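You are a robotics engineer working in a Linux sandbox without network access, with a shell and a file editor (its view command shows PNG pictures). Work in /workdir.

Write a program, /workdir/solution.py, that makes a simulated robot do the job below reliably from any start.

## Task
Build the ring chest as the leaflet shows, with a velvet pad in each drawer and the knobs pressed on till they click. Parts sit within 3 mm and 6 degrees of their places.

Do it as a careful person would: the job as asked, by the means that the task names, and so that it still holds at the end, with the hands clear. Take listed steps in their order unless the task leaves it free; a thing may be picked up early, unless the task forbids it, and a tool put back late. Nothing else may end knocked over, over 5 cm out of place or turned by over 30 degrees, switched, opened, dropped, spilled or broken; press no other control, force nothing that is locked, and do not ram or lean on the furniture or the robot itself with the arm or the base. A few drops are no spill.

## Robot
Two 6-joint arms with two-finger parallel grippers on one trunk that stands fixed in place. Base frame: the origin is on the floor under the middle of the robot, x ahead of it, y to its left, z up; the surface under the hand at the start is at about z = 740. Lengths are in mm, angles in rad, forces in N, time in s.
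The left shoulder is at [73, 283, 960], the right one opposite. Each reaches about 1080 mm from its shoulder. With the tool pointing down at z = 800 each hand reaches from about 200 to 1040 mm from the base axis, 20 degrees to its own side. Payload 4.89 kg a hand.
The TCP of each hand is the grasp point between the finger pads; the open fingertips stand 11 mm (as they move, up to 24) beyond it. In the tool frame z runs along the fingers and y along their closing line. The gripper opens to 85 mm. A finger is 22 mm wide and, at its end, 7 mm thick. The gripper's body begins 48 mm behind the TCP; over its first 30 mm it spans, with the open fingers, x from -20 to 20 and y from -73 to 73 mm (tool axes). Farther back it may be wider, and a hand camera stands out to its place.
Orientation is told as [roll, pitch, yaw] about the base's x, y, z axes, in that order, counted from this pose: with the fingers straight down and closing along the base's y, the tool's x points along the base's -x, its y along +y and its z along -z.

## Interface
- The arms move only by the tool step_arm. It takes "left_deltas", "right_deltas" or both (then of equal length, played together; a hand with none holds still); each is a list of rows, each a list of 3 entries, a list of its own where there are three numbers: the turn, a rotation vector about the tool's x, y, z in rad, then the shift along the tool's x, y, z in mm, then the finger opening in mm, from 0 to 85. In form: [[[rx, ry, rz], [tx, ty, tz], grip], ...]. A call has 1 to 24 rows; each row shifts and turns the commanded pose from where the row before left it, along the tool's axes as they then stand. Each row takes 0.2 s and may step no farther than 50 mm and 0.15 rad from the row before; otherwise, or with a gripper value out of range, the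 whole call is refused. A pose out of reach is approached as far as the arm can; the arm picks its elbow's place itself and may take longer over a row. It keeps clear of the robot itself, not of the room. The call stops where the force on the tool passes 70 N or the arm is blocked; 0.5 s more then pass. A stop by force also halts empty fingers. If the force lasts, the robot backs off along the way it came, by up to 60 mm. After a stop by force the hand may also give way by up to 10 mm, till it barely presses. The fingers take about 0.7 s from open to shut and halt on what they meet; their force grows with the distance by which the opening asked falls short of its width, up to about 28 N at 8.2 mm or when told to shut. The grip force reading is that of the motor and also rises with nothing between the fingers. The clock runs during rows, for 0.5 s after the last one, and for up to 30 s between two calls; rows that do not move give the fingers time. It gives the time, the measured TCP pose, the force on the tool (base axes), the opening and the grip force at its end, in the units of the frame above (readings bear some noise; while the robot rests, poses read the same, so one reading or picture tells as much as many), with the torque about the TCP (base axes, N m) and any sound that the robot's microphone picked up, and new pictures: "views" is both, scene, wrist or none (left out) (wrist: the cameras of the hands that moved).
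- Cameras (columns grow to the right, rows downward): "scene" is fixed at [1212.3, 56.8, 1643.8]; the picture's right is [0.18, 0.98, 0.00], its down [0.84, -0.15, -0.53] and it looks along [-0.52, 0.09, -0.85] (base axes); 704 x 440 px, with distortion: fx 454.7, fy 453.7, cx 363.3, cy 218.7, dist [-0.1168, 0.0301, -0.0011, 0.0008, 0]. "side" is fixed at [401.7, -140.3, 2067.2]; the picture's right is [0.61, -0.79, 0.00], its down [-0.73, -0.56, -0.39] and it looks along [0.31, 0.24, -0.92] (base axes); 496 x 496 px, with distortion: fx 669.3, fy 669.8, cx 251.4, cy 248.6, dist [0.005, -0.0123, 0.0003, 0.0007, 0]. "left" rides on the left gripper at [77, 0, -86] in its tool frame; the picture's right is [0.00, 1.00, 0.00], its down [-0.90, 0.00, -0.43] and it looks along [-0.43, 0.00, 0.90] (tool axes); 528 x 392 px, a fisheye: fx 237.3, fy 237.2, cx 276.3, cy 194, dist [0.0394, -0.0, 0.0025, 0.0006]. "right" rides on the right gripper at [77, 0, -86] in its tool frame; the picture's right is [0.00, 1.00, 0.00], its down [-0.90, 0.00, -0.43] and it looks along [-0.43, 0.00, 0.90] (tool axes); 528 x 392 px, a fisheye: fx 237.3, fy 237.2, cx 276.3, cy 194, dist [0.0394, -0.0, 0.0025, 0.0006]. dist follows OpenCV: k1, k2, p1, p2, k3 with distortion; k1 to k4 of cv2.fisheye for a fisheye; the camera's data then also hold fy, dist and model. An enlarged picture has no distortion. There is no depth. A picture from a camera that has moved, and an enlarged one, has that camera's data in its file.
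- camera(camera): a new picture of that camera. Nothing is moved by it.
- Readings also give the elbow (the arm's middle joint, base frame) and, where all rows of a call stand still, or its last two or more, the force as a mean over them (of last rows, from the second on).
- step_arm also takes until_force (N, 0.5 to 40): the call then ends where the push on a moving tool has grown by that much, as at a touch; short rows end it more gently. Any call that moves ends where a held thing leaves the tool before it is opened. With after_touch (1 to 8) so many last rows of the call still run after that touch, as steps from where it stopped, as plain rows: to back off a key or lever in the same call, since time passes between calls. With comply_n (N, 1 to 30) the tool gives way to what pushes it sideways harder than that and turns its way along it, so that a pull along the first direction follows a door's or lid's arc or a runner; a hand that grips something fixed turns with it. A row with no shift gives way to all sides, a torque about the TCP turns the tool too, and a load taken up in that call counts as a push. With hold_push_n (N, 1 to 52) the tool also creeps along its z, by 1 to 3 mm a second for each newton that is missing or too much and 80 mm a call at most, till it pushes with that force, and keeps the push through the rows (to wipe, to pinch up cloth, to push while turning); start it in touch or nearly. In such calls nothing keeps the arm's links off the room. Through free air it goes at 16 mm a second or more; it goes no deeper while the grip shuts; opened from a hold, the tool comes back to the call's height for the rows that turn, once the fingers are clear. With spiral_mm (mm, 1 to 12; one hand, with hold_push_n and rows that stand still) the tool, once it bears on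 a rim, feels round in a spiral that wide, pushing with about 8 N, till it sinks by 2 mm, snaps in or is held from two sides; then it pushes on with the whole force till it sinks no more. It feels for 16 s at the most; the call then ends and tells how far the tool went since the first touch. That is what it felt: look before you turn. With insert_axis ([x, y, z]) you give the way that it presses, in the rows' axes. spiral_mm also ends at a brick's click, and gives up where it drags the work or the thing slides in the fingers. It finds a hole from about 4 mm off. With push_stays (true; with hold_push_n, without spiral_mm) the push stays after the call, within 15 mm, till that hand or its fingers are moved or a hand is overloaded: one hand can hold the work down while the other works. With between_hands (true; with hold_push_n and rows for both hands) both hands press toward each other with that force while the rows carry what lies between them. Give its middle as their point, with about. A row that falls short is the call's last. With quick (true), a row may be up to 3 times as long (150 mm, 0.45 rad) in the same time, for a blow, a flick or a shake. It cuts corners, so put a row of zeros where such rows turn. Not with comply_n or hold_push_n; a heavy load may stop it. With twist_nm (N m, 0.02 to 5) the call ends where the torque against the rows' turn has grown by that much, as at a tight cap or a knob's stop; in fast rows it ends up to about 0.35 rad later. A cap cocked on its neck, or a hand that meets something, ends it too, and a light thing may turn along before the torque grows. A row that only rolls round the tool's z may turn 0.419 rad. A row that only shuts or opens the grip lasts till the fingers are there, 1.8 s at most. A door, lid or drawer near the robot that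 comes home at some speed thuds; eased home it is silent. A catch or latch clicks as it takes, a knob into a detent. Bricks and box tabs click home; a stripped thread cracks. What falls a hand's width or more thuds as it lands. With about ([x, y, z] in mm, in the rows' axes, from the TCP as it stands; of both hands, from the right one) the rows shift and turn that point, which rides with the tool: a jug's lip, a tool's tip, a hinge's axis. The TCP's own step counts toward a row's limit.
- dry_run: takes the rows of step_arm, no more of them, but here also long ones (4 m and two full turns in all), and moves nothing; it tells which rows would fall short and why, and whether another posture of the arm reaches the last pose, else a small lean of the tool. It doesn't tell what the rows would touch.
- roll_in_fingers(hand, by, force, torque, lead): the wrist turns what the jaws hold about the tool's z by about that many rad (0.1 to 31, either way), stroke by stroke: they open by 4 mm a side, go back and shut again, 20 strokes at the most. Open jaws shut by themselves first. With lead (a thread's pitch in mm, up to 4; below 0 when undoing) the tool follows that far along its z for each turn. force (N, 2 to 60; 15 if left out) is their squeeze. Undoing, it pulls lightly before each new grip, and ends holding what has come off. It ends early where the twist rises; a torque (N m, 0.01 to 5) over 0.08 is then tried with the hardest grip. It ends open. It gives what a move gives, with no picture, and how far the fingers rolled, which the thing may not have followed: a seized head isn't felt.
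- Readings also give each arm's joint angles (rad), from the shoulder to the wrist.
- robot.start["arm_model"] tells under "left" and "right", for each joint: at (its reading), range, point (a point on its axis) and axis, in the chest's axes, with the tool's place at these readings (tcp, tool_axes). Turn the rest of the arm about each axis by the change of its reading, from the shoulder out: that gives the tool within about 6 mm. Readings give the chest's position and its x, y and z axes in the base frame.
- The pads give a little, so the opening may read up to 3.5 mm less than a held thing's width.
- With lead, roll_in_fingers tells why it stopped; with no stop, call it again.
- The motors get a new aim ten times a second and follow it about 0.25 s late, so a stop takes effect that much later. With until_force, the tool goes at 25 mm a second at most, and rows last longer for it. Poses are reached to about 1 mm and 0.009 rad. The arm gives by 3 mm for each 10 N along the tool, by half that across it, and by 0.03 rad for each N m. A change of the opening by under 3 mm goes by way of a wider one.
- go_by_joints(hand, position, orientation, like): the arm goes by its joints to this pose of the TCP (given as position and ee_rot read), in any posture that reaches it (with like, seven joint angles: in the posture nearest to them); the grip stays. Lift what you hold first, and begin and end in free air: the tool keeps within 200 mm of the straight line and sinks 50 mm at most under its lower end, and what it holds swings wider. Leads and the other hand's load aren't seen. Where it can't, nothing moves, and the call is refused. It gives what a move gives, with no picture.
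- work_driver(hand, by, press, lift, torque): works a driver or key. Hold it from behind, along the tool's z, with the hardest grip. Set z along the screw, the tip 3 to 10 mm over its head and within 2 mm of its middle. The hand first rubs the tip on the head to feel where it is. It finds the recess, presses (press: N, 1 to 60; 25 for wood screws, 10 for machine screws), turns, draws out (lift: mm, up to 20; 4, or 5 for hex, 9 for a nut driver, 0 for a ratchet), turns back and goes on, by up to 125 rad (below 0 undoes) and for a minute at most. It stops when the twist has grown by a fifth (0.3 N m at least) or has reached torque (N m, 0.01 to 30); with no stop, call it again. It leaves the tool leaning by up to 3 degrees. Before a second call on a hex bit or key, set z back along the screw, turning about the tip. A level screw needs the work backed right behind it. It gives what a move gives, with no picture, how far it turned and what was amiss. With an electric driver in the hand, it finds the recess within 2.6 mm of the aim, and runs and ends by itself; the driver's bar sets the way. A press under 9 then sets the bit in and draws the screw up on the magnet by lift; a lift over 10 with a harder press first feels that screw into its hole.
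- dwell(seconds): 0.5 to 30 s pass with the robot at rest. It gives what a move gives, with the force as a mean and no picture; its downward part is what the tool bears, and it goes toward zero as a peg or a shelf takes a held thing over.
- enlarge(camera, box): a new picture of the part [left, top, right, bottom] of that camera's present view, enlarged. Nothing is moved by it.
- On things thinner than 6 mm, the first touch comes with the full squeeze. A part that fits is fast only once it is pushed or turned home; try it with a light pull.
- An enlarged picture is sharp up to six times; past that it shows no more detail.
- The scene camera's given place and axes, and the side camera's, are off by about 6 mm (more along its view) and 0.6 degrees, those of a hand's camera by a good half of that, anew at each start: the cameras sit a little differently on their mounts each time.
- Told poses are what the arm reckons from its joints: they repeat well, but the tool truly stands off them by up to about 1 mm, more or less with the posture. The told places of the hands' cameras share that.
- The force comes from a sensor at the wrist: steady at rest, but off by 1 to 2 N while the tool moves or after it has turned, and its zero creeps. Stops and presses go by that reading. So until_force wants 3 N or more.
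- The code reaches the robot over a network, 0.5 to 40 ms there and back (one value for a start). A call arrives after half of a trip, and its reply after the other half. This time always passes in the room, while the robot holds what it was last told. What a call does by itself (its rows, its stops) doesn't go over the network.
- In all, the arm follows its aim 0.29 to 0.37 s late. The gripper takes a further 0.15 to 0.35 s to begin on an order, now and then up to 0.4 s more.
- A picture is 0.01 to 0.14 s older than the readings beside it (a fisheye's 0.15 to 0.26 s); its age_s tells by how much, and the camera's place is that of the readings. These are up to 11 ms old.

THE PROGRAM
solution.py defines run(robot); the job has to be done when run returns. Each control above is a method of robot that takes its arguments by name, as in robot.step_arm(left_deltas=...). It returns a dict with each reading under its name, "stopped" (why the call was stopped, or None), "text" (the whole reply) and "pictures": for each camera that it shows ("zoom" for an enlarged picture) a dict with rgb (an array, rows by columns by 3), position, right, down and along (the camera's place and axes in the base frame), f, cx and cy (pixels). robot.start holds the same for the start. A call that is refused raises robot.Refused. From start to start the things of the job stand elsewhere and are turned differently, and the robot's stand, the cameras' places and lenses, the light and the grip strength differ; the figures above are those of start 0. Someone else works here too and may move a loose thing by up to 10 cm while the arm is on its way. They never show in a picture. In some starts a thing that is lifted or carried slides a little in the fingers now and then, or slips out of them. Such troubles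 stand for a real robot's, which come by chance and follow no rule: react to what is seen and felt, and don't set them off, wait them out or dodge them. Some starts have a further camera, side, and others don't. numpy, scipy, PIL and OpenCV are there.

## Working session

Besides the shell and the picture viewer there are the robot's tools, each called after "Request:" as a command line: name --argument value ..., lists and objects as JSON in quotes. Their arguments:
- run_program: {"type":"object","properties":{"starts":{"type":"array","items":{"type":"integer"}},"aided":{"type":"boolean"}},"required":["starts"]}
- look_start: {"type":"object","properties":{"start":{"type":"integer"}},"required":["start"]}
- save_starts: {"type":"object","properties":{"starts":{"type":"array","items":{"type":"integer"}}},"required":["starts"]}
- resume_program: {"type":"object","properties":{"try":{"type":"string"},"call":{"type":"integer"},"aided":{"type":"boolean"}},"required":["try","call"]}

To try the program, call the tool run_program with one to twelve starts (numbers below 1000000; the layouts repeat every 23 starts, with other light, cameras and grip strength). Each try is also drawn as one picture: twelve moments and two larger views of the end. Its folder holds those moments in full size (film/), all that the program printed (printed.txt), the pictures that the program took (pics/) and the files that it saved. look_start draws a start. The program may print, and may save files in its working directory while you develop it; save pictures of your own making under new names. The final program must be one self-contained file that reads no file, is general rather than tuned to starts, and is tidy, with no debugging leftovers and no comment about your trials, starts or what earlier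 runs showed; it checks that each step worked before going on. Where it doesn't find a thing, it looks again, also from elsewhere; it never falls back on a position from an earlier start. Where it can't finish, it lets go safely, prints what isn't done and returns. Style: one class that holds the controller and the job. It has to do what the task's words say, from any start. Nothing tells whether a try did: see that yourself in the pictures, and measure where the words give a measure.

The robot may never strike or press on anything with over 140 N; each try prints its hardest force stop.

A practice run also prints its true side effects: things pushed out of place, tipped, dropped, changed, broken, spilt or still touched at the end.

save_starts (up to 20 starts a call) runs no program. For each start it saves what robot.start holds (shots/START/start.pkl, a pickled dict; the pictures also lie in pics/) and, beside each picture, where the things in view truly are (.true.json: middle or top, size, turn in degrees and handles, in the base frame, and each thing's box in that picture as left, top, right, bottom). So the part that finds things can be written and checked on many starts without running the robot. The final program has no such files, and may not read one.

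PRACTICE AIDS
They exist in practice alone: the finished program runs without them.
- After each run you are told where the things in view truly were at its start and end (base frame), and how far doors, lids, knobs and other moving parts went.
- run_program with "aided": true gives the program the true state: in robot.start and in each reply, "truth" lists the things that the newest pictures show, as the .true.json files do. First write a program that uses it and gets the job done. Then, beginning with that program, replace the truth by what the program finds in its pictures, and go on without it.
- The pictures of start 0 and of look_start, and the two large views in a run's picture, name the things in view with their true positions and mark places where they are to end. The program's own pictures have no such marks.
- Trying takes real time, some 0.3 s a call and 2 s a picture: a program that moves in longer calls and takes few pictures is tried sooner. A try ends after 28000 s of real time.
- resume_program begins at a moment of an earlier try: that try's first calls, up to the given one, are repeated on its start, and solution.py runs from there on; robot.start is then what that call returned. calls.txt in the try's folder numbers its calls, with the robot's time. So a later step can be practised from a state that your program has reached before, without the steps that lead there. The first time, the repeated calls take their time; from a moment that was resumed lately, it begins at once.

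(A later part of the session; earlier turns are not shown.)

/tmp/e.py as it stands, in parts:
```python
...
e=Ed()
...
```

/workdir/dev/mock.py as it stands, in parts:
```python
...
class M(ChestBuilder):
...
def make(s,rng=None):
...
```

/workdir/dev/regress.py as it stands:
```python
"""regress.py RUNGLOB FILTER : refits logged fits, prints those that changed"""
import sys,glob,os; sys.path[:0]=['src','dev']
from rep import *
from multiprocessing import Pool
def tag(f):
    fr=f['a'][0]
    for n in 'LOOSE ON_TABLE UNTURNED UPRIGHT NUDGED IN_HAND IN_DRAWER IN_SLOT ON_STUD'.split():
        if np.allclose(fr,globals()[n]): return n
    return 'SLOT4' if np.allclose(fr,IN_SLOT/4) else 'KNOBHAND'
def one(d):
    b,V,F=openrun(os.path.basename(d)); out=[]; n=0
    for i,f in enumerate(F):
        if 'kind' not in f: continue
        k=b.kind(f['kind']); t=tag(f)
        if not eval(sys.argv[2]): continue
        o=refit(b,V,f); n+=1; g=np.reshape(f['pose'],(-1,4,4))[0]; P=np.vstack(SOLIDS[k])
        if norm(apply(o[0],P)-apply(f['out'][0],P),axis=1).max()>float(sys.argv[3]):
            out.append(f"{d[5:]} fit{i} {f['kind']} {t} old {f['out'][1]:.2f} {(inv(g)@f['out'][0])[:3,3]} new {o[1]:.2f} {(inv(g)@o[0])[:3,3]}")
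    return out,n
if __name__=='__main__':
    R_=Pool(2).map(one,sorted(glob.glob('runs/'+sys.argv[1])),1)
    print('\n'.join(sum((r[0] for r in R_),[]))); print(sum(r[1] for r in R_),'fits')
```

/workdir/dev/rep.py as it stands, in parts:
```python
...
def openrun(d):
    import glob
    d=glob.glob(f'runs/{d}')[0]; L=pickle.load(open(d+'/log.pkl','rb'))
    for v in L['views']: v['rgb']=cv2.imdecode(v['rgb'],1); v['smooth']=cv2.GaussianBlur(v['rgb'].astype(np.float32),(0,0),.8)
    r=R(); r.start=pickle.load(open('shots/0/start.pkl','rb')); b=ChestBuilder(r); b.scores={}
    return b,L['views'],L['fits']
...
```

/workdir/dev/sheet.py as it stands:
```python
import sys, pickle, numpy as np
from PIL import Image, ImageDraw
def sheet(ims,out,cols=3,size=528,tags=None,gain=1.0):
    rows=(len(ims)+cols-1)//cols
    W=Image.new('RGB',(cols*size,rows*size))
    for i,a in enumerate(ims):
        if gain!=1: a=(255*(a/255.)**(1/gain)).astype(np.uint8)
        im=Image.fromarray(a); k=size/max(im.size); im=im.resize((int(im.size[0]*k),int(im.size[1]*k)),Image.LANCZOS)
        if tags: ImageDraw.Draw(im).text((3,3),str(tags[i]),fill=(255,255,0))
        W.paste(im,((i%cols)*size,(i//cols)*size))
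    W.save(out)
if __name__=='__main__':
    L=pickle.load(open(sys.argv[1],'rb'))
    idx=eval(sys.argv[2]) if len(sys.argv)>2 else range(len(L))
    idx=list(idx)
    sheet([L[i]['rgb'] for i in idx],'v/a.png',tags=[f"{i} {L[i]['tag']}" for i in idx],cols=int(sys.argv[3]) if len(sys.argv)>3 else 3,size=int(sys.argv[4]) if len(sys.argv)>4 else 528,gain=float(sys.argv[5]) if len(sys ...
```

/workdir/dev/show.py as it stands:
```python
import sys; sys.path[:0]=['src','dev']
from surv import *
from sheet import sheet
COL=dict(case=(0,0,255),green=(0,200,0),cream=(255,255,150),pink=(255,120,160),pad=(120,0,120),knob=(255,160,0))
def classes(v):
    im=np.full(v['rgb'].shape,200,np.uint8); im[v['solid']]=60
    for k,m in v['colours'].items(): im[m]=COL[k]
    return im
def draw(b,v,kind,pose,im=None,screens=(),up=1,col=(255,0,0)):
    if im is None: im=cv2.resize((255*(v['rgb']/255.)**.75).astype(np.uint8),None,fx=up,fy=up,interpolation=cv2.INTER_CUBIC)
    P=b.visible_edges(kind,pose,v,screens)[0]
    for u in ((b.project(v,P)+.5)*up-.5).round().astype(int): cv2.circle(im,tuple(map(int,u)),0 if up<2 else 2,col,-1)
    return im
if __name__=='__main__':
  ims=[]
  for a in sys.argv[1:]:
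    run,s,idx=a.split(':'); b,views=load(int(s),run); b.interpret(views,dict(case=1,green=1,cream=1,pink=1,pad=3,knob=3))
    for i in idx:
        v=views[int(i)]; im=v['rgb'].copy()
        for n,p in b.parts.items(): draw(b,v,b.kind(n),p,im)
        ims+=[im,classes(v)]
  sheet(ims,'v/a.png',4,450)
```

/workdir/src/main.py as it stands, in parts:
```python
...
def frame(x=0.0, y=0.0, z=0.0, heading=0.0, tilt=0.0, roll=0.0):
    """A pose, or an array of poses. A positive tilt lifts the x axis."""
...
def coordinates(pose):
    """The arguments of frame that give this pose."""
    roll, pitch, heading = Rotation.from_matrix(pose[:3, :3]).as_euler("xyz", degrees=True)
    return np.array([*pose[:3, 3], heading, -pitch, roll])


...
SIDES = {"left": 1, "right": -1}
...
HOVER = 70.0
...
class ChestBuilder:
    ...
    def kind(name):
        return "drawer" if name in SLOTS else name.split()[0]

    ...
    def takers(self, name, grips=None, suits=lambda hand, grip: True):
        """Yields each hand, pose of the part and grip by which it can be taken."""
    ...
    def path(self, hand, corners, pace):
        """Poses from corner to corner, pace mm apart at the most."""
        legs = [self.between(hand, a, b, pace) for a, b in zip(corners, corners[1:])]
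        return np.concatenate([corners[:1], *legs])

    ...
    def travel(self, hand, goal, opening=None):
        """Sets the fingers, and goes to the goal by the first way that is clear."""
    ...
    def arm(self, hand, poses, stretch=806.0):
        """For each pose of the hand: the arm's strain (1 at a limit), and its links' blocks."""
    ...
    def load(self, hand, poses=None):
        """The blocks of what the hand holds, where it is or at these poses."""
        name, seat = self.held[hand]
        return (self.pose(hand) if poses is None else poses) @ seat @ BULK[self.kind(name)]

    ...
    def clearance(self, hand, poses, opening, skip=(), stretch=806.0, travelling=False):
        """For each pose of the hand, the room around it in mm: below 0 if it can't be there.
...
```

View /workdir/v/a.png

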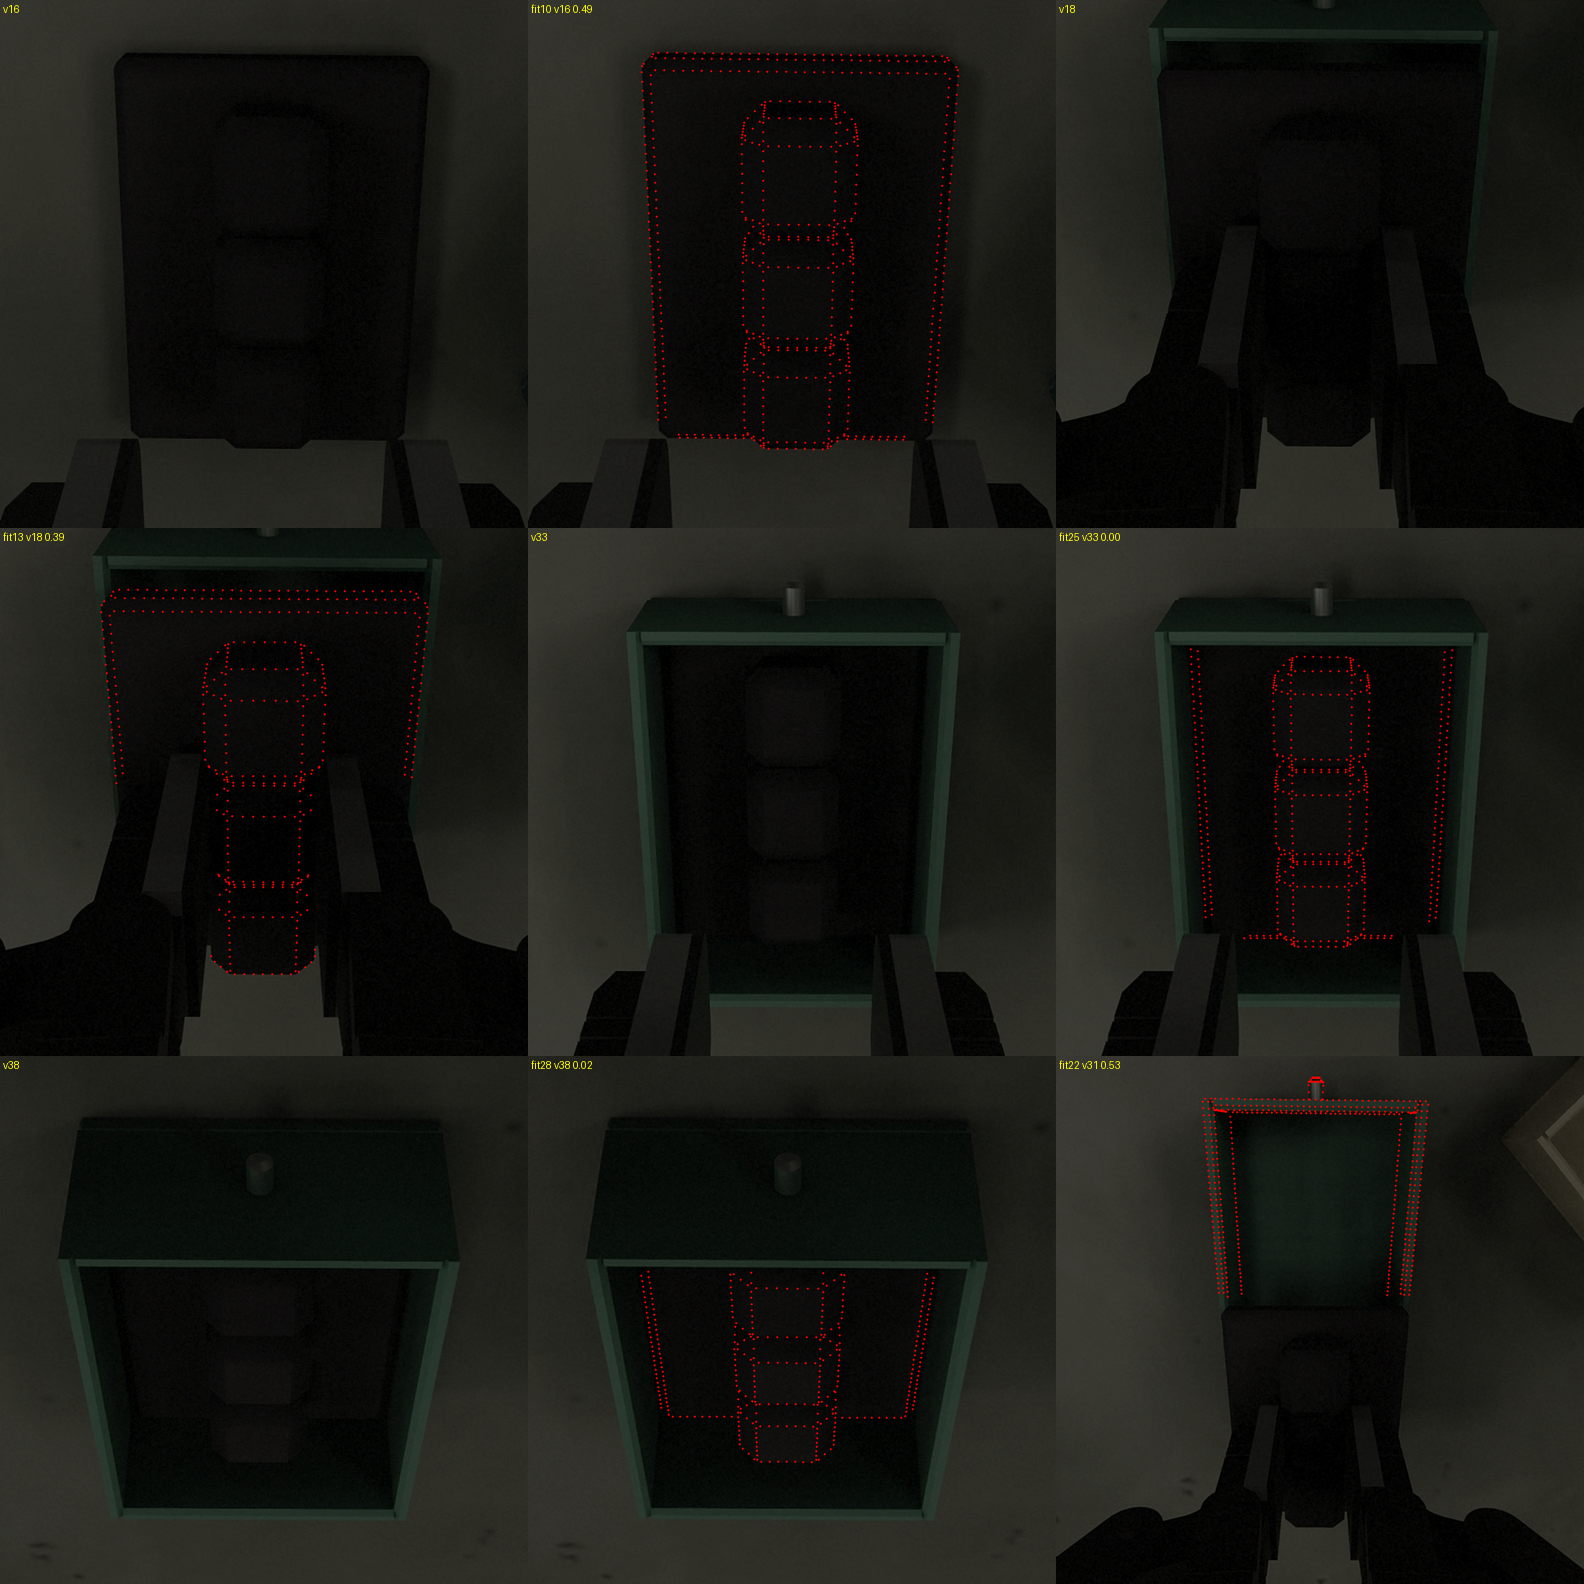

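```bash
cd /workdir && cat > /tmp/b.py <<'E'
import sys,glob,os; sys.path[:0]=['src','dev']
from rep import *
from regress import tag
for d in sorted(glob.glob('runs/025*')+glob.glob('runs/020*')):
    b,V,F=openrun(os.path.basename(d)); o=d[5:]
    for h in SIDES:
        vs=[v for v in V if v['hand']==h]; v=vs[0]
        med=np.median(v['smooth'][100:300].reshape(-1,3),0)
        g=v['smooth'][100:300]; n=np.median(norm(g[:,1:]-g[:,:-1],axis=2))
        v=vs[3]; g=v['smooth']; dk=g[:,1:].mean(2)<0.4*med.mean(); e=norm(g[:,1:]-g[:,:-1],axis=2)
        o+=f' | {h[0]} {med.mean():.0f} n {n:.2f} z {np.median(e[~dk]):.2f} {np.median(e[dk]):.2f}'
    m={}
    for f in F:
        if 'kind' in f: m.setdefault((b.kind(f['kind']),tag(f)),[]).append(f['out'][1])
    print(o,' | ',' '.join(f'{min(m[k]):.2f}' if k in m else ' -- ' for k in [('pad','IN_DRAWER'),('pad','IN_HAND'),('pad','ON_TABLE'),('drawer','ON_TABLE'),('drawer','IN_HAND'),('drawer','IN_SLOT'),('case','NUDGED'),('knob','KNOBHAND')]))
E
OMP_NUM_THREADS=1 python3 /tmp/b.py
```

```text
020_start2 | l 111 n 1.66 z 1.40 1.49 | r 121 n 0.98 z 0.79 1.10  |  0.64 0.89 0.84 0.77 0.63  --   --   -- 
020_start27 | l 155 n 1.50 z 1.32 1.27 | r 146 n 1.57 z 1.43 1.88  |  0.71 0.84 0.75 0.82 0.76 0.67  --  1.00
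020_start28 | l 137 n 0.96 z 0.69 0.65 | r 123 n 1.15 z 1.08 1.06  |  0.67 0.80 0.79 0.77 0.84 0.64  --  1.00
020_start29 | l 161 n 0.95 z 0.81 0.71 | r 155 n 1.00 z 0.80 1.47  |  0.66 0.82 0.78 0.79 0.78 0.68  --  1.00
020_start3 | l 119 n 0.95 z 0.64 0.56 | r 147 n 1.36 z 1.17 1.50  |  0.62 0.68 0.74 0.75 0.73 0.63  --  1.00
020_start30 | l 126 n 1.57 z 1.25 1.22 | r 129 n 0.78 z 0.62 0.72  |  0.72 0.87 0.75 0.81 0.75 0.68  --  1.00
020_start32 | l 124 n 1.60 z 1.32 1.23 | r 132 n 1.14 z 0.82 1.34  |  0.68 0.84 0.85 0.81 0.78 0.68  --  1.00
020_start34 | l 127 n 0.82 z 0.58 0.58 | r 144 n 0.72 z 0.60 0.72  |  0.57 0.80 0.72 0.78 0.70 0.64  --  1.00
020_start35 | l 120 n 0.80 z 0.64 0.60 | r 132 n 0.93 z 0.74 0.95  |  0.67 0.82 0.77 0.78 0.72 0.63  --  0.54
020_start36 | l 141 n 1.03 z 0.77 0.76 | r 140 n 1.38 z 1.18 1.29  |  0.57 0.85 0.74 0.79 0.68 0.67  --  1.00
020_start37 | l 141 n 0.79 z 0.54 0.45 | r 130 n 0.62 z 0.41 0.56  |  0.61 0.84 0.83 0.21 0.76 0.69  --  1.00
020_start38 | l 123 n 0.88 z 0.54 0.53 | r 116 n 0.95 z 0.70 0.76  |  0.59 0.74 0.78 0.77 0.72 0.64  --  1.00
025_start39 | l 114 n 0.80 z 0.67 0.81 | r 123 n 1.04 z 0.83 1.29  |  0.71 0.73 0.77 0.73 0.77 0.65 0.76 1.00
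025_start40 | l 107 n 0.80 z 0.57 0.69 | r 122 n 1.35 z 1.14 1.23  |  0.56 0.84 0.73 0.68 0.73 0.63 0.69 0.96
025_start41 | l 23 n 0.49 z 0.43 0.42 | r 127 n 0.64 z 0.47 0.56  |  0.00 0.38 0.48 0.52  --   --   --   -- 
025_start42 | l 149 n 1.18 z 0.89 1.04 | r 150 n 0.79 z 0.57 0.73  |  0.52 0.84 0.81 0.76 0.76 0.66 0.78 1.00
025_start43 | l 107 n 1.57 z 1.48 1.45 | r 103 n 1.14 z 0.81 0.98  |  0.51 0.80 0.78 0.79 0.73 0.63 0.67 0.96
025_start44 | l 128 n 1.32 z 1.04 1.25 | r 145 n 0.73 z 0.71 0.80  |   --   --   --   --   --   --   --   -- 
025_start45 | l 121 n 1.34 z 1.19 1.23 | r 118 n 1.18 z 1.03 1.25  |  0.54 0.83 0.83 0.74 0.74 0.63 0.81 1.00
025_start46 | l 119 n 1.54 z 1.38 1.52 | r 132 n 0.66 z 0.52 1.08  |  0.44 0.74 0.82 0.82 0.74 0.65 0.84 1.00
025_start47 | l 132 n 0.84 z 0.50 0.42 | r 140 n 0.97 z 0.74 0.86  |  0.53 0.77 0.78 0.69 0.67 0.61 0.76 1.00
025_start48 | l 151 n 1.13 z 0.72 0.79 | r 126 n 0.70 z 0.45 0.69  |  0.54 0.78 0.76 0.78 0.71 0.67 0.90  -- 
025_start49 | l 149 n 1.24 z 0.86 0.80 | r 155 n 0.81 z 0.54 0.72  |  0.80 0.88 0.74 0.83 0.78 0.70 0.83 1.00
025_start51 | l 106 n 0.93 z 0.76 0.72 | r 104 n 0.78 z 0.70 0.65  |  0.67 0.78 0.72 0.77 0.73 0.61 0.77 1.00
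```

```bash
cd /workdir && ls shots | wc -l; ls shots | tr '\n' ' '; python3 - <<'E'
import pickle,glob,numpy as np,cv2,os
for s in sorted(map(int,os.listdir('shots'))):
    st=pickle.load(open(f'shots/{s}/start.pkl','rb'))
    print(s,' '.join(f"{k[0:2]} {np.percentile(p['rgb'].mean(2),75):.0f}" for k,p in st['pictures'].items()),end=' | ')
L=pickle.load(open('runs/025_start41/log.pkl','rb')); print()
print([(k,np.percentile(p['rgb'].mean(2),75)) for k,p in L['start']['pictures'].items()])
E
```

```text
23
0 1 10 11 12 13 14 15 16 17 18 19 2 20 21 22 3 4 5 6 7 8 9 0 sc 158 ri 145 le 151 si 156 | 1 sc 127 ri 145 le 151 si 130 | 2 sc 127 ri 154 le 139 si 125 | 3 sc 179 ri 163 le 132 si 193 | 4 sc 159 ri 138 le 168 si 165 | 5 sc 129 ri 128 le 151 si 141 | 6 sc 156 ri 149 le 158 si 158 | 7 sc 140 ri 168 le 151 si 167 | 8 sc 151 ri 156 le 164 si 151 | 9 sc 184 ri 172 le 159 si 159 | 10 sc 149 ri 147 le 143 si 127 | 11 sc 152 ri 153 le 163 si 154 | 12 sc 148 ri 179 le 157 si 186 | 13 sc 139 ri 147 le 140 si 141 | 14 sc 162 ri 163 le 149 si 142 | 15 sc 151 ri 170 le 182 si 160 | 16 sc 158 ri 143 le 140 si 146 | 17 sc 154 ri 143 le 145 si 150 | 18 sc 162 ri 161 le 136 si 156 | 19 sc 182 ri 183 le 179 si 181 | 20 sc 165 ri 158 le 151 si 148 | 21 sc 144 ri 138 le 138 si 170 | 22 sc 153 ri 151 le 158 si 151 | 
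[('scene', np.float64(135.33333333333334)), ('right', np.float64(145.0)), ('left', np.float64(28.0)), ('side', np.float64(146.33333333333334))]
```

Request:
save_starts --starts '[1000,1001,1002,1003,1004,1005,1006,1007,1008,1009,1010,1011,1012,1013,1014,1015,1016,1017,1018,1019]'

```text
shots/1000: start.pkl, pics/000_scene.true.json, pics/000_right.true.json, pics/000_left.true.json, pics/000_side.true.json
shots/1001: start.pkl, pics/000_scene.true.json, pics/000_right.true.json, pics/000_left.true.json, pics/000_side.true.json
shots/1002: start.pkl, pics/000_scene.true.json, pics/000_right.true.json, pics/000_left.true.json, pics/000_side.true.json
shots/1003: start.pkl, pics/000_scene.true.json, pics/000_right.true.json, pics/000_left.true.json, pics/000_side.true.json
shots/1004: start.pkl, pics/000_scene.true.json, pics/000_right.true.json, pics/000_left.true.json, pics/000_side.true.json
shots/1005: start.pkl, pics/000_scene.true.json, pics/000_right.true.json, pics/000_left.true.json, pics/000_side.true.json
shots/1006: start.pkl, pics/000_scene.true.json, pics/000_right.true.json, pics/000_left.true.json, pics/000_side.true.json
shots/1007: start.pkl, pics/000_scene.true.json, pics/000_right.true.json, pics/000_left.true.json, pics/000_side.true.json
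shots/1008: start.pkl, pics/000_scene.true.json, pics/000_right.true.json, pics/000_left.true.json, pics/000_side.true.json
shots/1009: start.pkl, pics/000_scene.true.json, pics/000_right.true.json, pics/000_left.true.json, pics/000_side.true.json
shots/1010: start.pkl, pics/000_scene.true.json, pics/000_right.true.json, pics/000_left.true.json, pics/000_side.true.json
shots/1011: start.pkl, pics/000_scene.true.json, pics/000_right.true.json, pics/000_left.true.json, pics/000_side.true.json
shots/1012: start.pkl, pics/000_scene.true.json, pics/000_right.true.json, pics/000_left.true.json, pics/000_side.true.json
shots/1013: start.pkl, pics/000_scene.true.json, pics/000_right.true.json, pics/000_left.true.json, pics/000_side.true.json
shots/1014: start.pkl, pics/000_scene.true.json, pics/000_right.true.json, pics/000_left.true.json, pics/000_side.true.json
shots/1015: start.pkl, pics/000_scene.true.json, pics/000_right.true.json, pics/000_left.true.json, pics/000_side.true.json
shots/1016: start.pkl, pics/000_scene.true.json, pics/000_right.true.json, pics/000_left.true.json, pics/000_side.true.json
shots/1017: start.pkl, pics/000_scene.true.json, pics/000_right.true.json, pics/000_left.true.json, pics/000_side.true.json
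shots/1018: start.pkl, pics/000_scene.true.json, pics/000_right.true.json, pics/000_left.true.json, pics/000_side.true.json
shots/1019: start.pkl, pics/000_scene.true.json, pics/000_right.true.json, pics/000_left.true.json, pics/000_side.true.json
```

Request:
save_starts --starts '[1020,1021,1022,1023,1024,1025,1026,1027,1028,1029,1030,1031,1032,1033,1034,1035,1036,1037,1038,1039]'

```text
shots/1020: start.pkl, pics/000_scene.true.json, pics/000_right.true.json, pics/000_left.true.json, pics/000_side.true.json
shots/1021: start.pkl, pics/000_scene.true.json, pics/000_right.true.json, pics/000_left.true.json, pics/000_side.true.json
shots/1022: start.pkl, pics/000_scene.true.json, pics/000_right.true.json, pics/000_left.true.json, pics/000_side.true.json
shots/1023: start.pkl, pics/000_scene.true.json, pics/000_right.true.json, pics/000_left.true.json, pics/000_side.true.json
shots/1024: start.pkl, pics/000_scene.true.json, pics/000_right.true.json, pics/000_left.true.json, pics/000_side.true.json
shots/1025: start.pkl, pics/000_scene.true.json, pics/000_right.true.json, pics/000_left.true.json, pics/000_side.true.json
shots/1026: start.pkl, pics/000_scene.true.json, pics/000_right.true.json, pics/000_left.true.json, pics/000_side.true.json
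shots/1027: start.pkl, pics/000_scene.true.json, pics/000_right.true.json, pics/000_left.true.json, pics/000_side.true.json
shots/1028: start.pkl, pics/000_scene.true.json, pics/000_right.true.json, pics/000_left.true.json, pics/000_side.true.json
shots/1029: start.pkl, pics/000_scene.true.json, pics/000_right.true.json, pics/000_left.true.json, pics/000_side.true.json
shots/1030: start.pkl, pics/000_scene.true.json, pics/000_right.true.json, pics/000_left.true.json, pics/000_side.true.json
shots/1031: start.pkl, pics/000_scene.true.json, pics/000_right.true.json, pics/000_left.true.json, pics/000_side.true.json
shots/1032: start.pkl, pics/000_scene.true.json, pics/000_right.true.json, pics/000_left.true.json, pics/000_side.true.json
shots/1033: start.pkl, pics/000_scene.true.json, pics/000_right.true.json, pics/000_left.true.json, pics/000_side.true.json
shots/1034: start.pkl, pics/000_scene.true.json, pics/000_right.true.json, pics/000_left.true.json, pics/000_side.true.json
shots/1035: start.pkl, pics/000_scene.true.json, pics/000_right.true.json, pics/000_left.true.json, pics/000_side.true.json
shots/1036: start.pkl, pics/000_scene.true.json, pics/000_right.true.json, pics/000_left.true.json, pics/000_side.true.json
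shots/1037: start.pkl, pics/000_scene.true.json, pics/000_right.true.json, pics/000_left.true.json, pics/000_side.true.json
shots/1038: start.pkl, pics/000_scene.true.json, pics/000_right.true.json, pics/000_left.true.json, pics/000_side.true.json
shots/1039: start.pkl, pics/000_scene.true.json, pics/000_right.true.json, pics/000_left.true.json, pics/000_side.true.json
```

Request:
save_starts --starts '[1040,1041,1042,1043,1044,1045,1046,1047,1048,1049,1050,1051,1052,1053,1054,1055,1056,1057,1058,1059]'

```text
shots/1040: start.pkl, pics/000_scene.true.json, pics/000_right.true.json, pics/000_left.true.json, pics/000_side.true.json
shots/1041: start.pkl, pics/000_scene.true.json, pics/000_right.true.json, pics/000_left.true.json, pics/000_side.true.json
shots/1042: start.pkl, pics/000_scene.true.json, pics/000_right.true.json, pics/000_left.true.json, pics/000_side.true.json
shots/1043: start.pkl, pics/000_scene.true.json, pics/000_right.true.json, pics/000_left.true.json, pics/000_side.true.json
shots/1044: start.pkl, pics/000_scene.true.json, pics/000_right.true.json, pics/000_left.true.json, pics/000_side.true.json
shots/1045: start.pkl, pics/000_scene.true.json, pics/000_right.true.json, pics/000_left.true.json, pics/000_side.true.json
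shots/1046: start.pkl, pics/000_scene.true.json, pics/000_right.true.json, pics/000_left.true.json, pics/000_side.true.json
shots/1047: start.pkl, pics/000_scene.true.json, pics/000_right.true.json, pics/000_left.true.json, pics/000_side.true.json
shots/1048: start.pkl, pics/000_scene.true.json, pics/000_right.true.json, pics/000_left.true.json, pics/000_side.true.json
shots/1049: start.pkl, pics/000_scene.true.json, pics/000_right.true.json, pics/000_left.true.json, pics/000_side.true.json
shots/1050: start.pkl, pics/000_scene.true.json, pics/000_right.true.json, pics/000_left.true.json, pics/000_side.true.json
shots/1051: start.pkl, pics/000_scene.true.json, pics/000_right.true.json, pics/000_left.true.json, pics/000_side.true.json
shots/1052: start.pkl, pics/000_scene.true.json, pics/000_right.true.json, pics/000_left.true.json, pics/000_side.true.json
shots/1053: start.pkl, pics/000_scene.true.json, pics/000_right.true.json, pics/000_left.true.json, pics/000_side.true.json
shots/1054: start.pkl, pics/000_scene.true.json, pics/000_right.true.json, pics/000_left.true.json, pics/000_side.true.json
shots/1055: start.pkl, pics/000_scene.true.json, pics/000_right.true.json, pics/000_left.true.json, pics/000_side.true.json
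shots/1056: start.pkl, pics/000_scene.true.json, pics/000_right.true.json, pics/000_left.true.json, pics/000_side.true.json
shots/1057: start.pkl, pics/000_scene.true.json, pics/000_right.true.json, pics/000_left.true.json, pics/000_side.true.json
shots/1058: start.pkl, pics/000_scene.true.json, pics/000_right.true.json, pics/000_left.true.json, pics/000_side.true.json
shots/1059: start.pkl, pics/000_scene.true.json, pics/000_right.true.json, pics/000_left.true.json, pics/000_side.true.json
```

Request:
save_starts --starts '[1060,1061,1062,1063,1064,1065,1066,1067,1068,1069,1070,1071,1072,1073,1074,1075,1076,1077,1078,1079]'

```text
shots/1060: start.pkl, pics/000_scene.true.json, pics/000_right.true.json, pics/000_left.true.json, pics/000_side.true.json
shots/1061: start.pkl, pics/000_scene.true.json, pics/000_right.true.json, pics/000_left.true.json, pics/000_side.true.json
shots/1062: start.pkl, pics/000_scene.true.json, pics/000_right.true.json, pics/000_left.true.json, pics/000_side.true.json
shots/1063: start.pkl, pics/000_scene.true.json, pics/000_right.true.json, pics/000_left.true.json, pics/000_side.true.json
shots/1064: start.pkl, pics/000_scene.true.json, pics/000_right.true.json, pics/000_left.true.json, pics/000_side.true.json
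shots/1065: start.pkl, pics/000_scene.true.json, pics/000_right.true.json, pics/000_left.true.json, pics/000_side.true.json
shots/1066: start.pkl, pics/000_scene.true.json, pics/000_right.true.json, pics/000_left.true.json, pics/000_side.true.json
shots/1067: start.pkl, pics/000_scene.true.json, pics/000_right.true.json, pics/000_left.true.json, pics/000_side.true.json
shots/1068: start.pkl, pics/000_scene.true.json, pics/000_right.true.json, pics/000_left.true.json, pics/000_side.true.json
shots/1069: start.pkl, pics/000_scene.true.json, pics/000_right.true.json, pics/000_left.true.json, pics/000_side.true.json
shots/1070: start.pkl, pics/000_scene.true.json, pics/000_right.true.json, pics/000_left.true.json, pics/000_side.true.json
shots/1071: start.pkl, pics/000_scene.true.json, pics/000_right.true.json, pics/000_left.true.json, pics/000_side.true.json
shots/1072: start.pkl, pics/000_scene.true.json, pics/000_right.true.json, pics/000_left.true.json, pics/000_side.true.json
shots/1073: start.pkl, pics/000_scene.true.json, pics/000_right.true.json, pics/000_left.true.json, pics/000_side.true.json
shots/1074: start.pkl, pics/000_scene.true.json, pics/000_right.true.json, pics/000_left.true.json, pics/000_side.true.json
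shots/1075: start.pkl, pics/000_scene.true.json, pics/000_right.true.json, pics/000_left.true.json, pics/000_side.true.json
shots/1076: start.pkl, pics/000_scene.true.json, pics/000_right.true.json, pics/000_left.true.json, pics/000_side.true.json
shots/1077: start.pkl, pics/000_scene.true.json, pics/000_right.true.json, pics/000_left.true.json, pics/000_side.true.json
shots/1078: start.pkl, pics/000_scene.true.json, pics/000_right.true.json, pics/000_left.true.json, pics/000_side.true.json
shots/1079: start.pkl, pics/000_scene.true.json, pics/000_right.true.json, pics/000_left.true.json, pics/000_side.true.json
```

```bash
cd /workdir && cat > /tmp/c.py <<'E'
import pickle,glob,numpy as np,cv2,os
rows=[]
for s in sorted(map(int,os.listdir('shots'))):
    st=pickle.load(open(f'shots/{s}/start.pkl','rb'))
    for k,p in st['pictures'].items():
        im=p['rgb'].astype(np.float32); g=im.mean(2); m=np.percentile(g,75); sel=abs(g-m)<0.05*m+1; c=im[sel].mean(0)
        s1=cv2.GaussianBlur(g,(0,0),.8); s2=cv2.GaussianBlur(g,(0,0),2.5)
        gr=lambda a:np.percentile(np.hypot(*np.gradient(a)),99.5)
        rows.append((s,k,m,np.log(c[0]/c[1]),np.log(c[2]/c[1]),gr(s1)/gr(s2),np.median(abs(g-s1)),(g>250).mean(),np.percentile(g,2)))
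for cams in (('left','right'),('scene','side')):
  R=[r for r in rows if r[1] in cams]; print(cams,len(R))
  for i,n in enumerate('level red blue sharp noise sat black'.split()):
    R.sort(key=lambda r:r[2+i]); print(' ',n,' '.join(f'{r[0]}{r[1][0]}:{r[2+i]:.2f}' for r in R[:6]),'... med %.2f ...'%R[len(R)//2][2+i],' '.join(f'{r[0]}{r[1][0]}:{r[2+i]:.2f}' for r in R[-4:]))
E
python3 /tmp/c.py
```

```text
('left', 'right') 206
  level 1031l:111.67 1041l:114.00 1043l:118.67 1053r:119.67 1012l:121.33 1001r:123.67 ... med 155.67 ... 1042r:196.00 1063l:198.67 1078l:200.67 1019r:209.33
  red 1028r:-0.12 1026l:-0.11 1077l:-0.11 1034l:-0.10 18r:-0.09 18l:-0.08 ... med -0.01 ... 5r:0.05 1075r:0.05 1061r:0.06 1073r:0.11
  blue 1035l:-0.25 14l:-0.22 1036l:-0.22 1073r:-0.21 1021l:-0.20 1029r:-0.20 ... med -0.12 ... 1026l:-0.04 1077l:-0.04 1072r:-0.03 1060l:-0.03
  sharp 1076l:1.62 0r:1.70 1027r:1.74 6r:1.74 1078l:1.75 1042r:1.76 ... med 2.05 ... 1043l:2.36 1014l:2.37 1014r:2.39 1028l:2.40
  noise 7l:0.34 1070r:0.35 1047r:0.35 1049r:0.35 17r:0.36 1032l:0.37 ... med 0.63 ... 1037r:1.11 1026l:1.12 2l:1.13 1062l:1.14
  sat 7l:0.00 1070r:0.00 1047r:0.00 1052r:0.00 1060r:0.00 1014r:0.00 ... med 0.00 ... 1008l:0.02 1078l:0.02 1042r:0.03 1019r:0.03
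  black 7l:0.00 1070r:0.00 1047r:0.00 1052r:0.00 1060r:0.00 1014r:0.00 ... med 0.00 ... 1008l:0.00 1078l:0.00 1042r:0.00 1019r:0.00
('scene', 'side') 206
  level 1024s:91.67 1022s:104.33 1020s:112.33 1062s:124.33 2s:125.00 1s:126.67 ... med 152.33 ... 1030s:187.33 1056s:188.00 1063s:193.00 3s:193.33
  red 1072s:-0.13 1026s:-0.13 1018s:-0.12 1071s:-0.09 1067s:-0.09 1077s:-0.09 ... med -0.02 ... 1012s:0.06 1062s:0.07 1029s:0.07 5s:0.10
  blue 5s:-0.22 11s:-0.21 1004s:-0.21 1062s:-0.20 1038s:-0.19 1006s:-0.19 ... med -0.12 ... 1039s:-0.03 1060s:-0.03 1026s:-0.02 1072s:0.01
  sharp 11s:2.06 10s:2.07 1023s:2.09 1041s:2.15 1056s:2.15 1059s:2.16 ... med 2.40 ... 1042s:2.71 1060s:2.71 1031s:2.75 1014s:2.76
  noise 1036s:0.35 1047s:0.37 1065s:0.37 1067s:0.38 13s:0.38 1072s:0.39 ... med 0.68 ... 1029s:1.13 12s:1.18 1016s:1.19 1035s:1.23
  sat 1047s:0.00 13s:0.00 1022s:0.00 1050s:0.00 1016s:0.00 1044s:0.00 ... med 0.00 ... 1056s:0.05 1040s:0.05 12s:0.06 3s:0.06
  black 1023s:12.67 1024s:13.00 22s:13.67 1022s:15.00 1020s:15.33 1022s:16.33 ... med 29.67 ... 1007s:53.33 1057s:53.67 1049s:54.33 19s:56.33
```

```bash
cd /workdir && python3 - <<'E'
import pickle,numpy as np,cv2,sys
sys.path[:0]=['src','dev']
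from sheet import sheet
L=pickle.load(open('runs/025_start41/log.pkl','rb')); P=L['start']['pictures']
print(L['start']['text'][-600:])
ims=[P['left']['rgb'],np.clip(P['left']['rgb']*5.,0,255).astype(np.uint8),P['right']['rgb']]
for i in (0,33,38): ims.append(np.clip(cv2.imdecode(L['views'][i]['rgb'],1)*5.,0,255).astype(np.uint8))
sheet(ims,'v/a.png',3,528,['left','left x5','right','v0 x5','v33 x5','v38 x5'])
print([ (v['hand'][0],int(np.percentile(cv2.imdecode(v['rgb'],1),75))) for v in L['views']][:120:3])
E
```

```text
, 0.0, 0.0]
left_force: [0.0, 0.0, 0.0]
left_torque: [0.0, 0.0, 0.0]
left_gripper_width: 85.3
left_finger_force: 0.0
left_joint angles: [0.141, -0.016, 0.0, 1.758, 1.744, 1.571, 0.143]
left_elbow: [52.9, 414.0, 1385.0]
right_position: [540.3, -148.4, 1117.1]
right_ee_rot: [0.0, 0.0, 0.0]
right_force: [0.0, 0.0, 0.0]
right_torque: [0.0, 0.0, 0.0]
right_gripper_width: 85.3
right_finger_force: 0.1
right_joint angles: [0.269, 0.105, 0.0, 1.527, 1.63, 1.571, 0.269]
right_elbow: [101.1, -402.0, 1383.2]
chest position: [-0.1, 0.0, 959.9]
chest axes: [[1.0, 0.0, 0.0], [0.0, 1.0, 0.0], [0.0, 0.0, 1.0]]
[('l', 30), ('r', 148), ('l', 23), ('r', 116), ('l', 31), ('r', 138), ('l', 13), ('r', 141), ('l', 22), ('l', 28), ('l', 18), ('l', 22), ('r', 147), ('l', 33), ('r', 132), ('l', 26), ('l', 23), ('r', 133), ('l', 32), ('r', 136), ('l', 28), ('l', 25), ('r', 136), ('l', 32), ('r', 137), ('l', 29), ('l', 26), ('r', 125), ('l', 32), ('r', 143), ('l', 29), ('l', 21), ('r', 135), ('l', 32), ('r', 142), ('l', 31), ('l', 21), ('r', 132), ('l', 32), ('r', 134)]
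```

View /workdir/v/a.png

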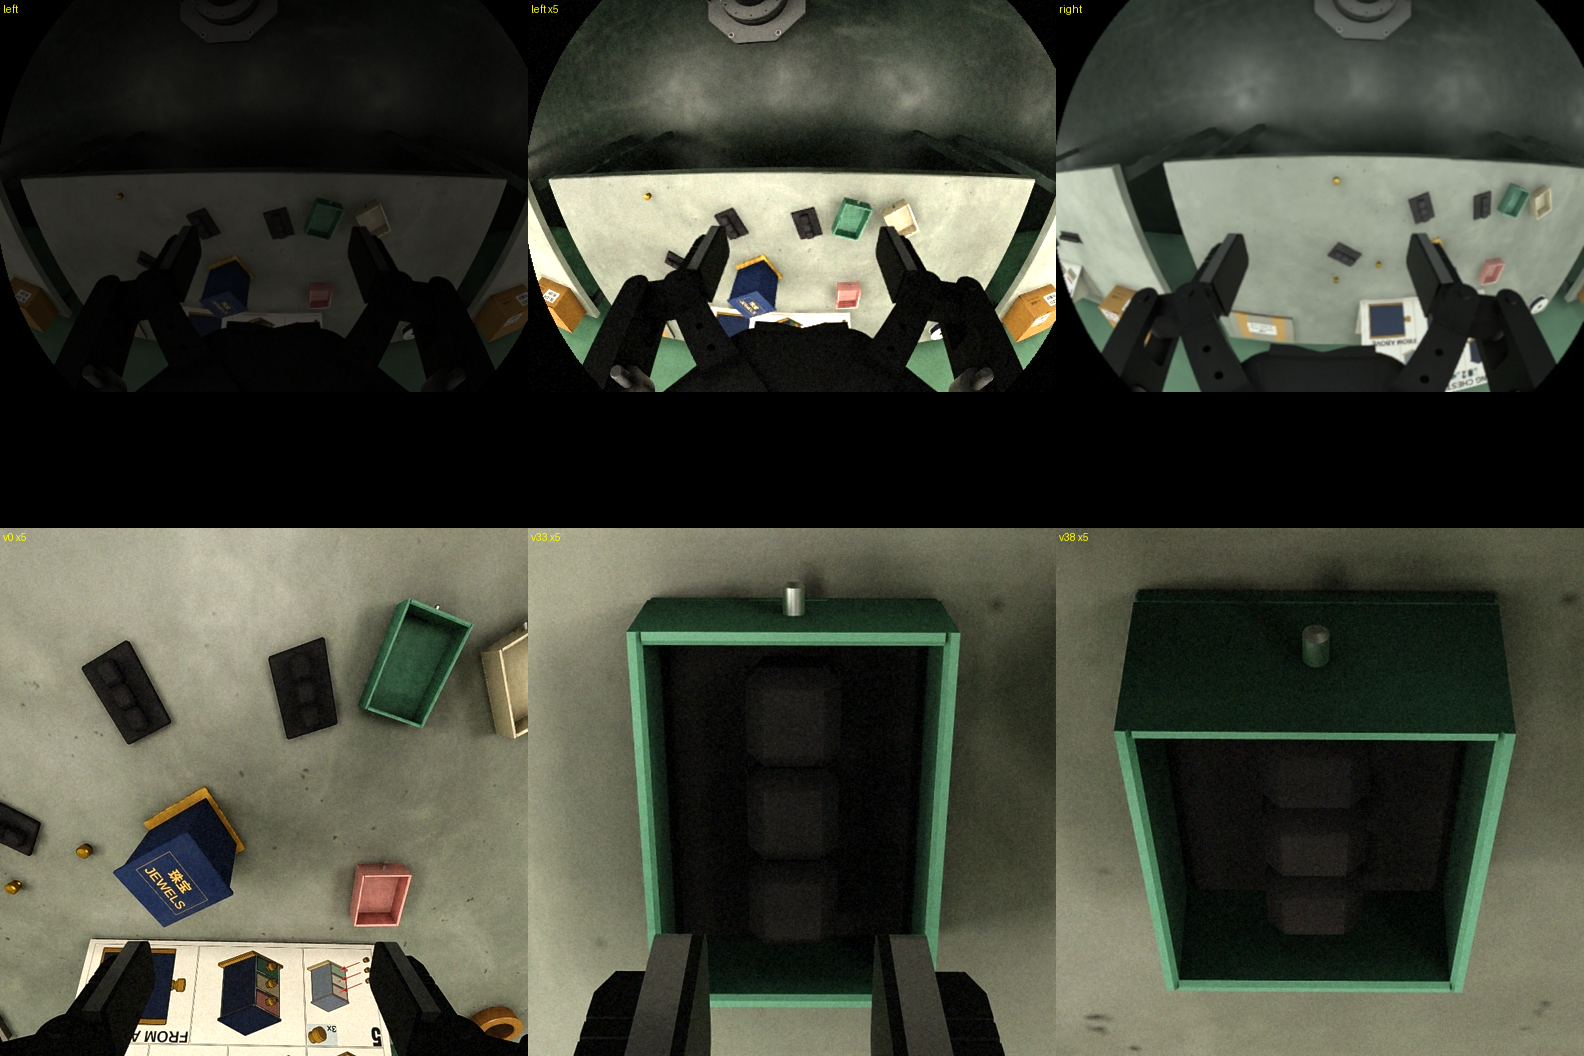

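```bash
cd /workdir && python3 dev/rep.py '025_start48' v77 78 v72 76; cat > /tmp/d48.py <<'E'
import sys,pickle; sys.path[:0]=['src','dev']
from mock import *
L=pickle.load(open('runs/025_start48/log.pkl','rb'))
b=make(2); b.__dict__.update(L['states'][309]); b.scores={}
mv=[m for m in L['moves'] if m['n']<313][-1]; b.aim['left']=mv['end']; b.aim['right']=frame(600,-540,1030); b.parts=mv['parts']; b.reading['left_gripper_width']=26; b.opening['left']=26
b.parts['knob 0']=L['fits'][78]['out'][0]; print(coordinates(b.parts['knob 0']))
for h,p,g in list(b.takers('knob 0')):
    goal=p@g@frame(z=HOVER)
    try: M.travel(b,h,goal,26); r='ok'
    except RuntimeError as e: r=e
    b.aim['left']=mv['end']
    print(h,coordinates(p@g),coordinates(goal),b.clearance(h,goal[None],26,travelling=True),'%.3f'%b.arm(h,goal[None])[0][0],r)
print(coordinates(mv['end']),b.clearance('left',mv['end'][None],26,travelling=True))
E
python3 /tmp/d48.py
```

```text
[756. -38. 756. 105.   0. 180.]
left [ 743.  -42.  763. -165.  -60.   -0.] [ 684.  -58.  798. -165.  -60.   -0.] [20.] 0.883 there is no clear way for the left hand
left [749. -27. 763. 120. -60.  -0.] [719.  26. 798. 120. -60.  -0.] [20.] 0.902 ok
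left [752. -25. 763. 105. -60.  -0.] [737.  33. 798. 105. -60.  -0.] [20.] 0.960 ok
left [ 744.  -45.  763. -150.  -60.   -0.] [ 692.  -76.  798. -150.  -60.   -0.] [20.] 0.974 there is no clear way for the left hand
left [763. -27. 763.  60. -60.   0.] [793.  26. 798.  60. -60.   0.] [20.] 0.960 ok
right [744. -32. 763. 150. -60.  -0.] [692.  -1. 798. 150. -60.  -0.] [-28.] 0.946 there is no clear way for the right hand
right [743. -35. 763. 165. -60.  -0.] [684. -19. 798. 165. -60.  -0.] [-7.] 0.915 there is no clear way for the right hand
[738.  25. 810. 105. -50.   0.] [20.]
```

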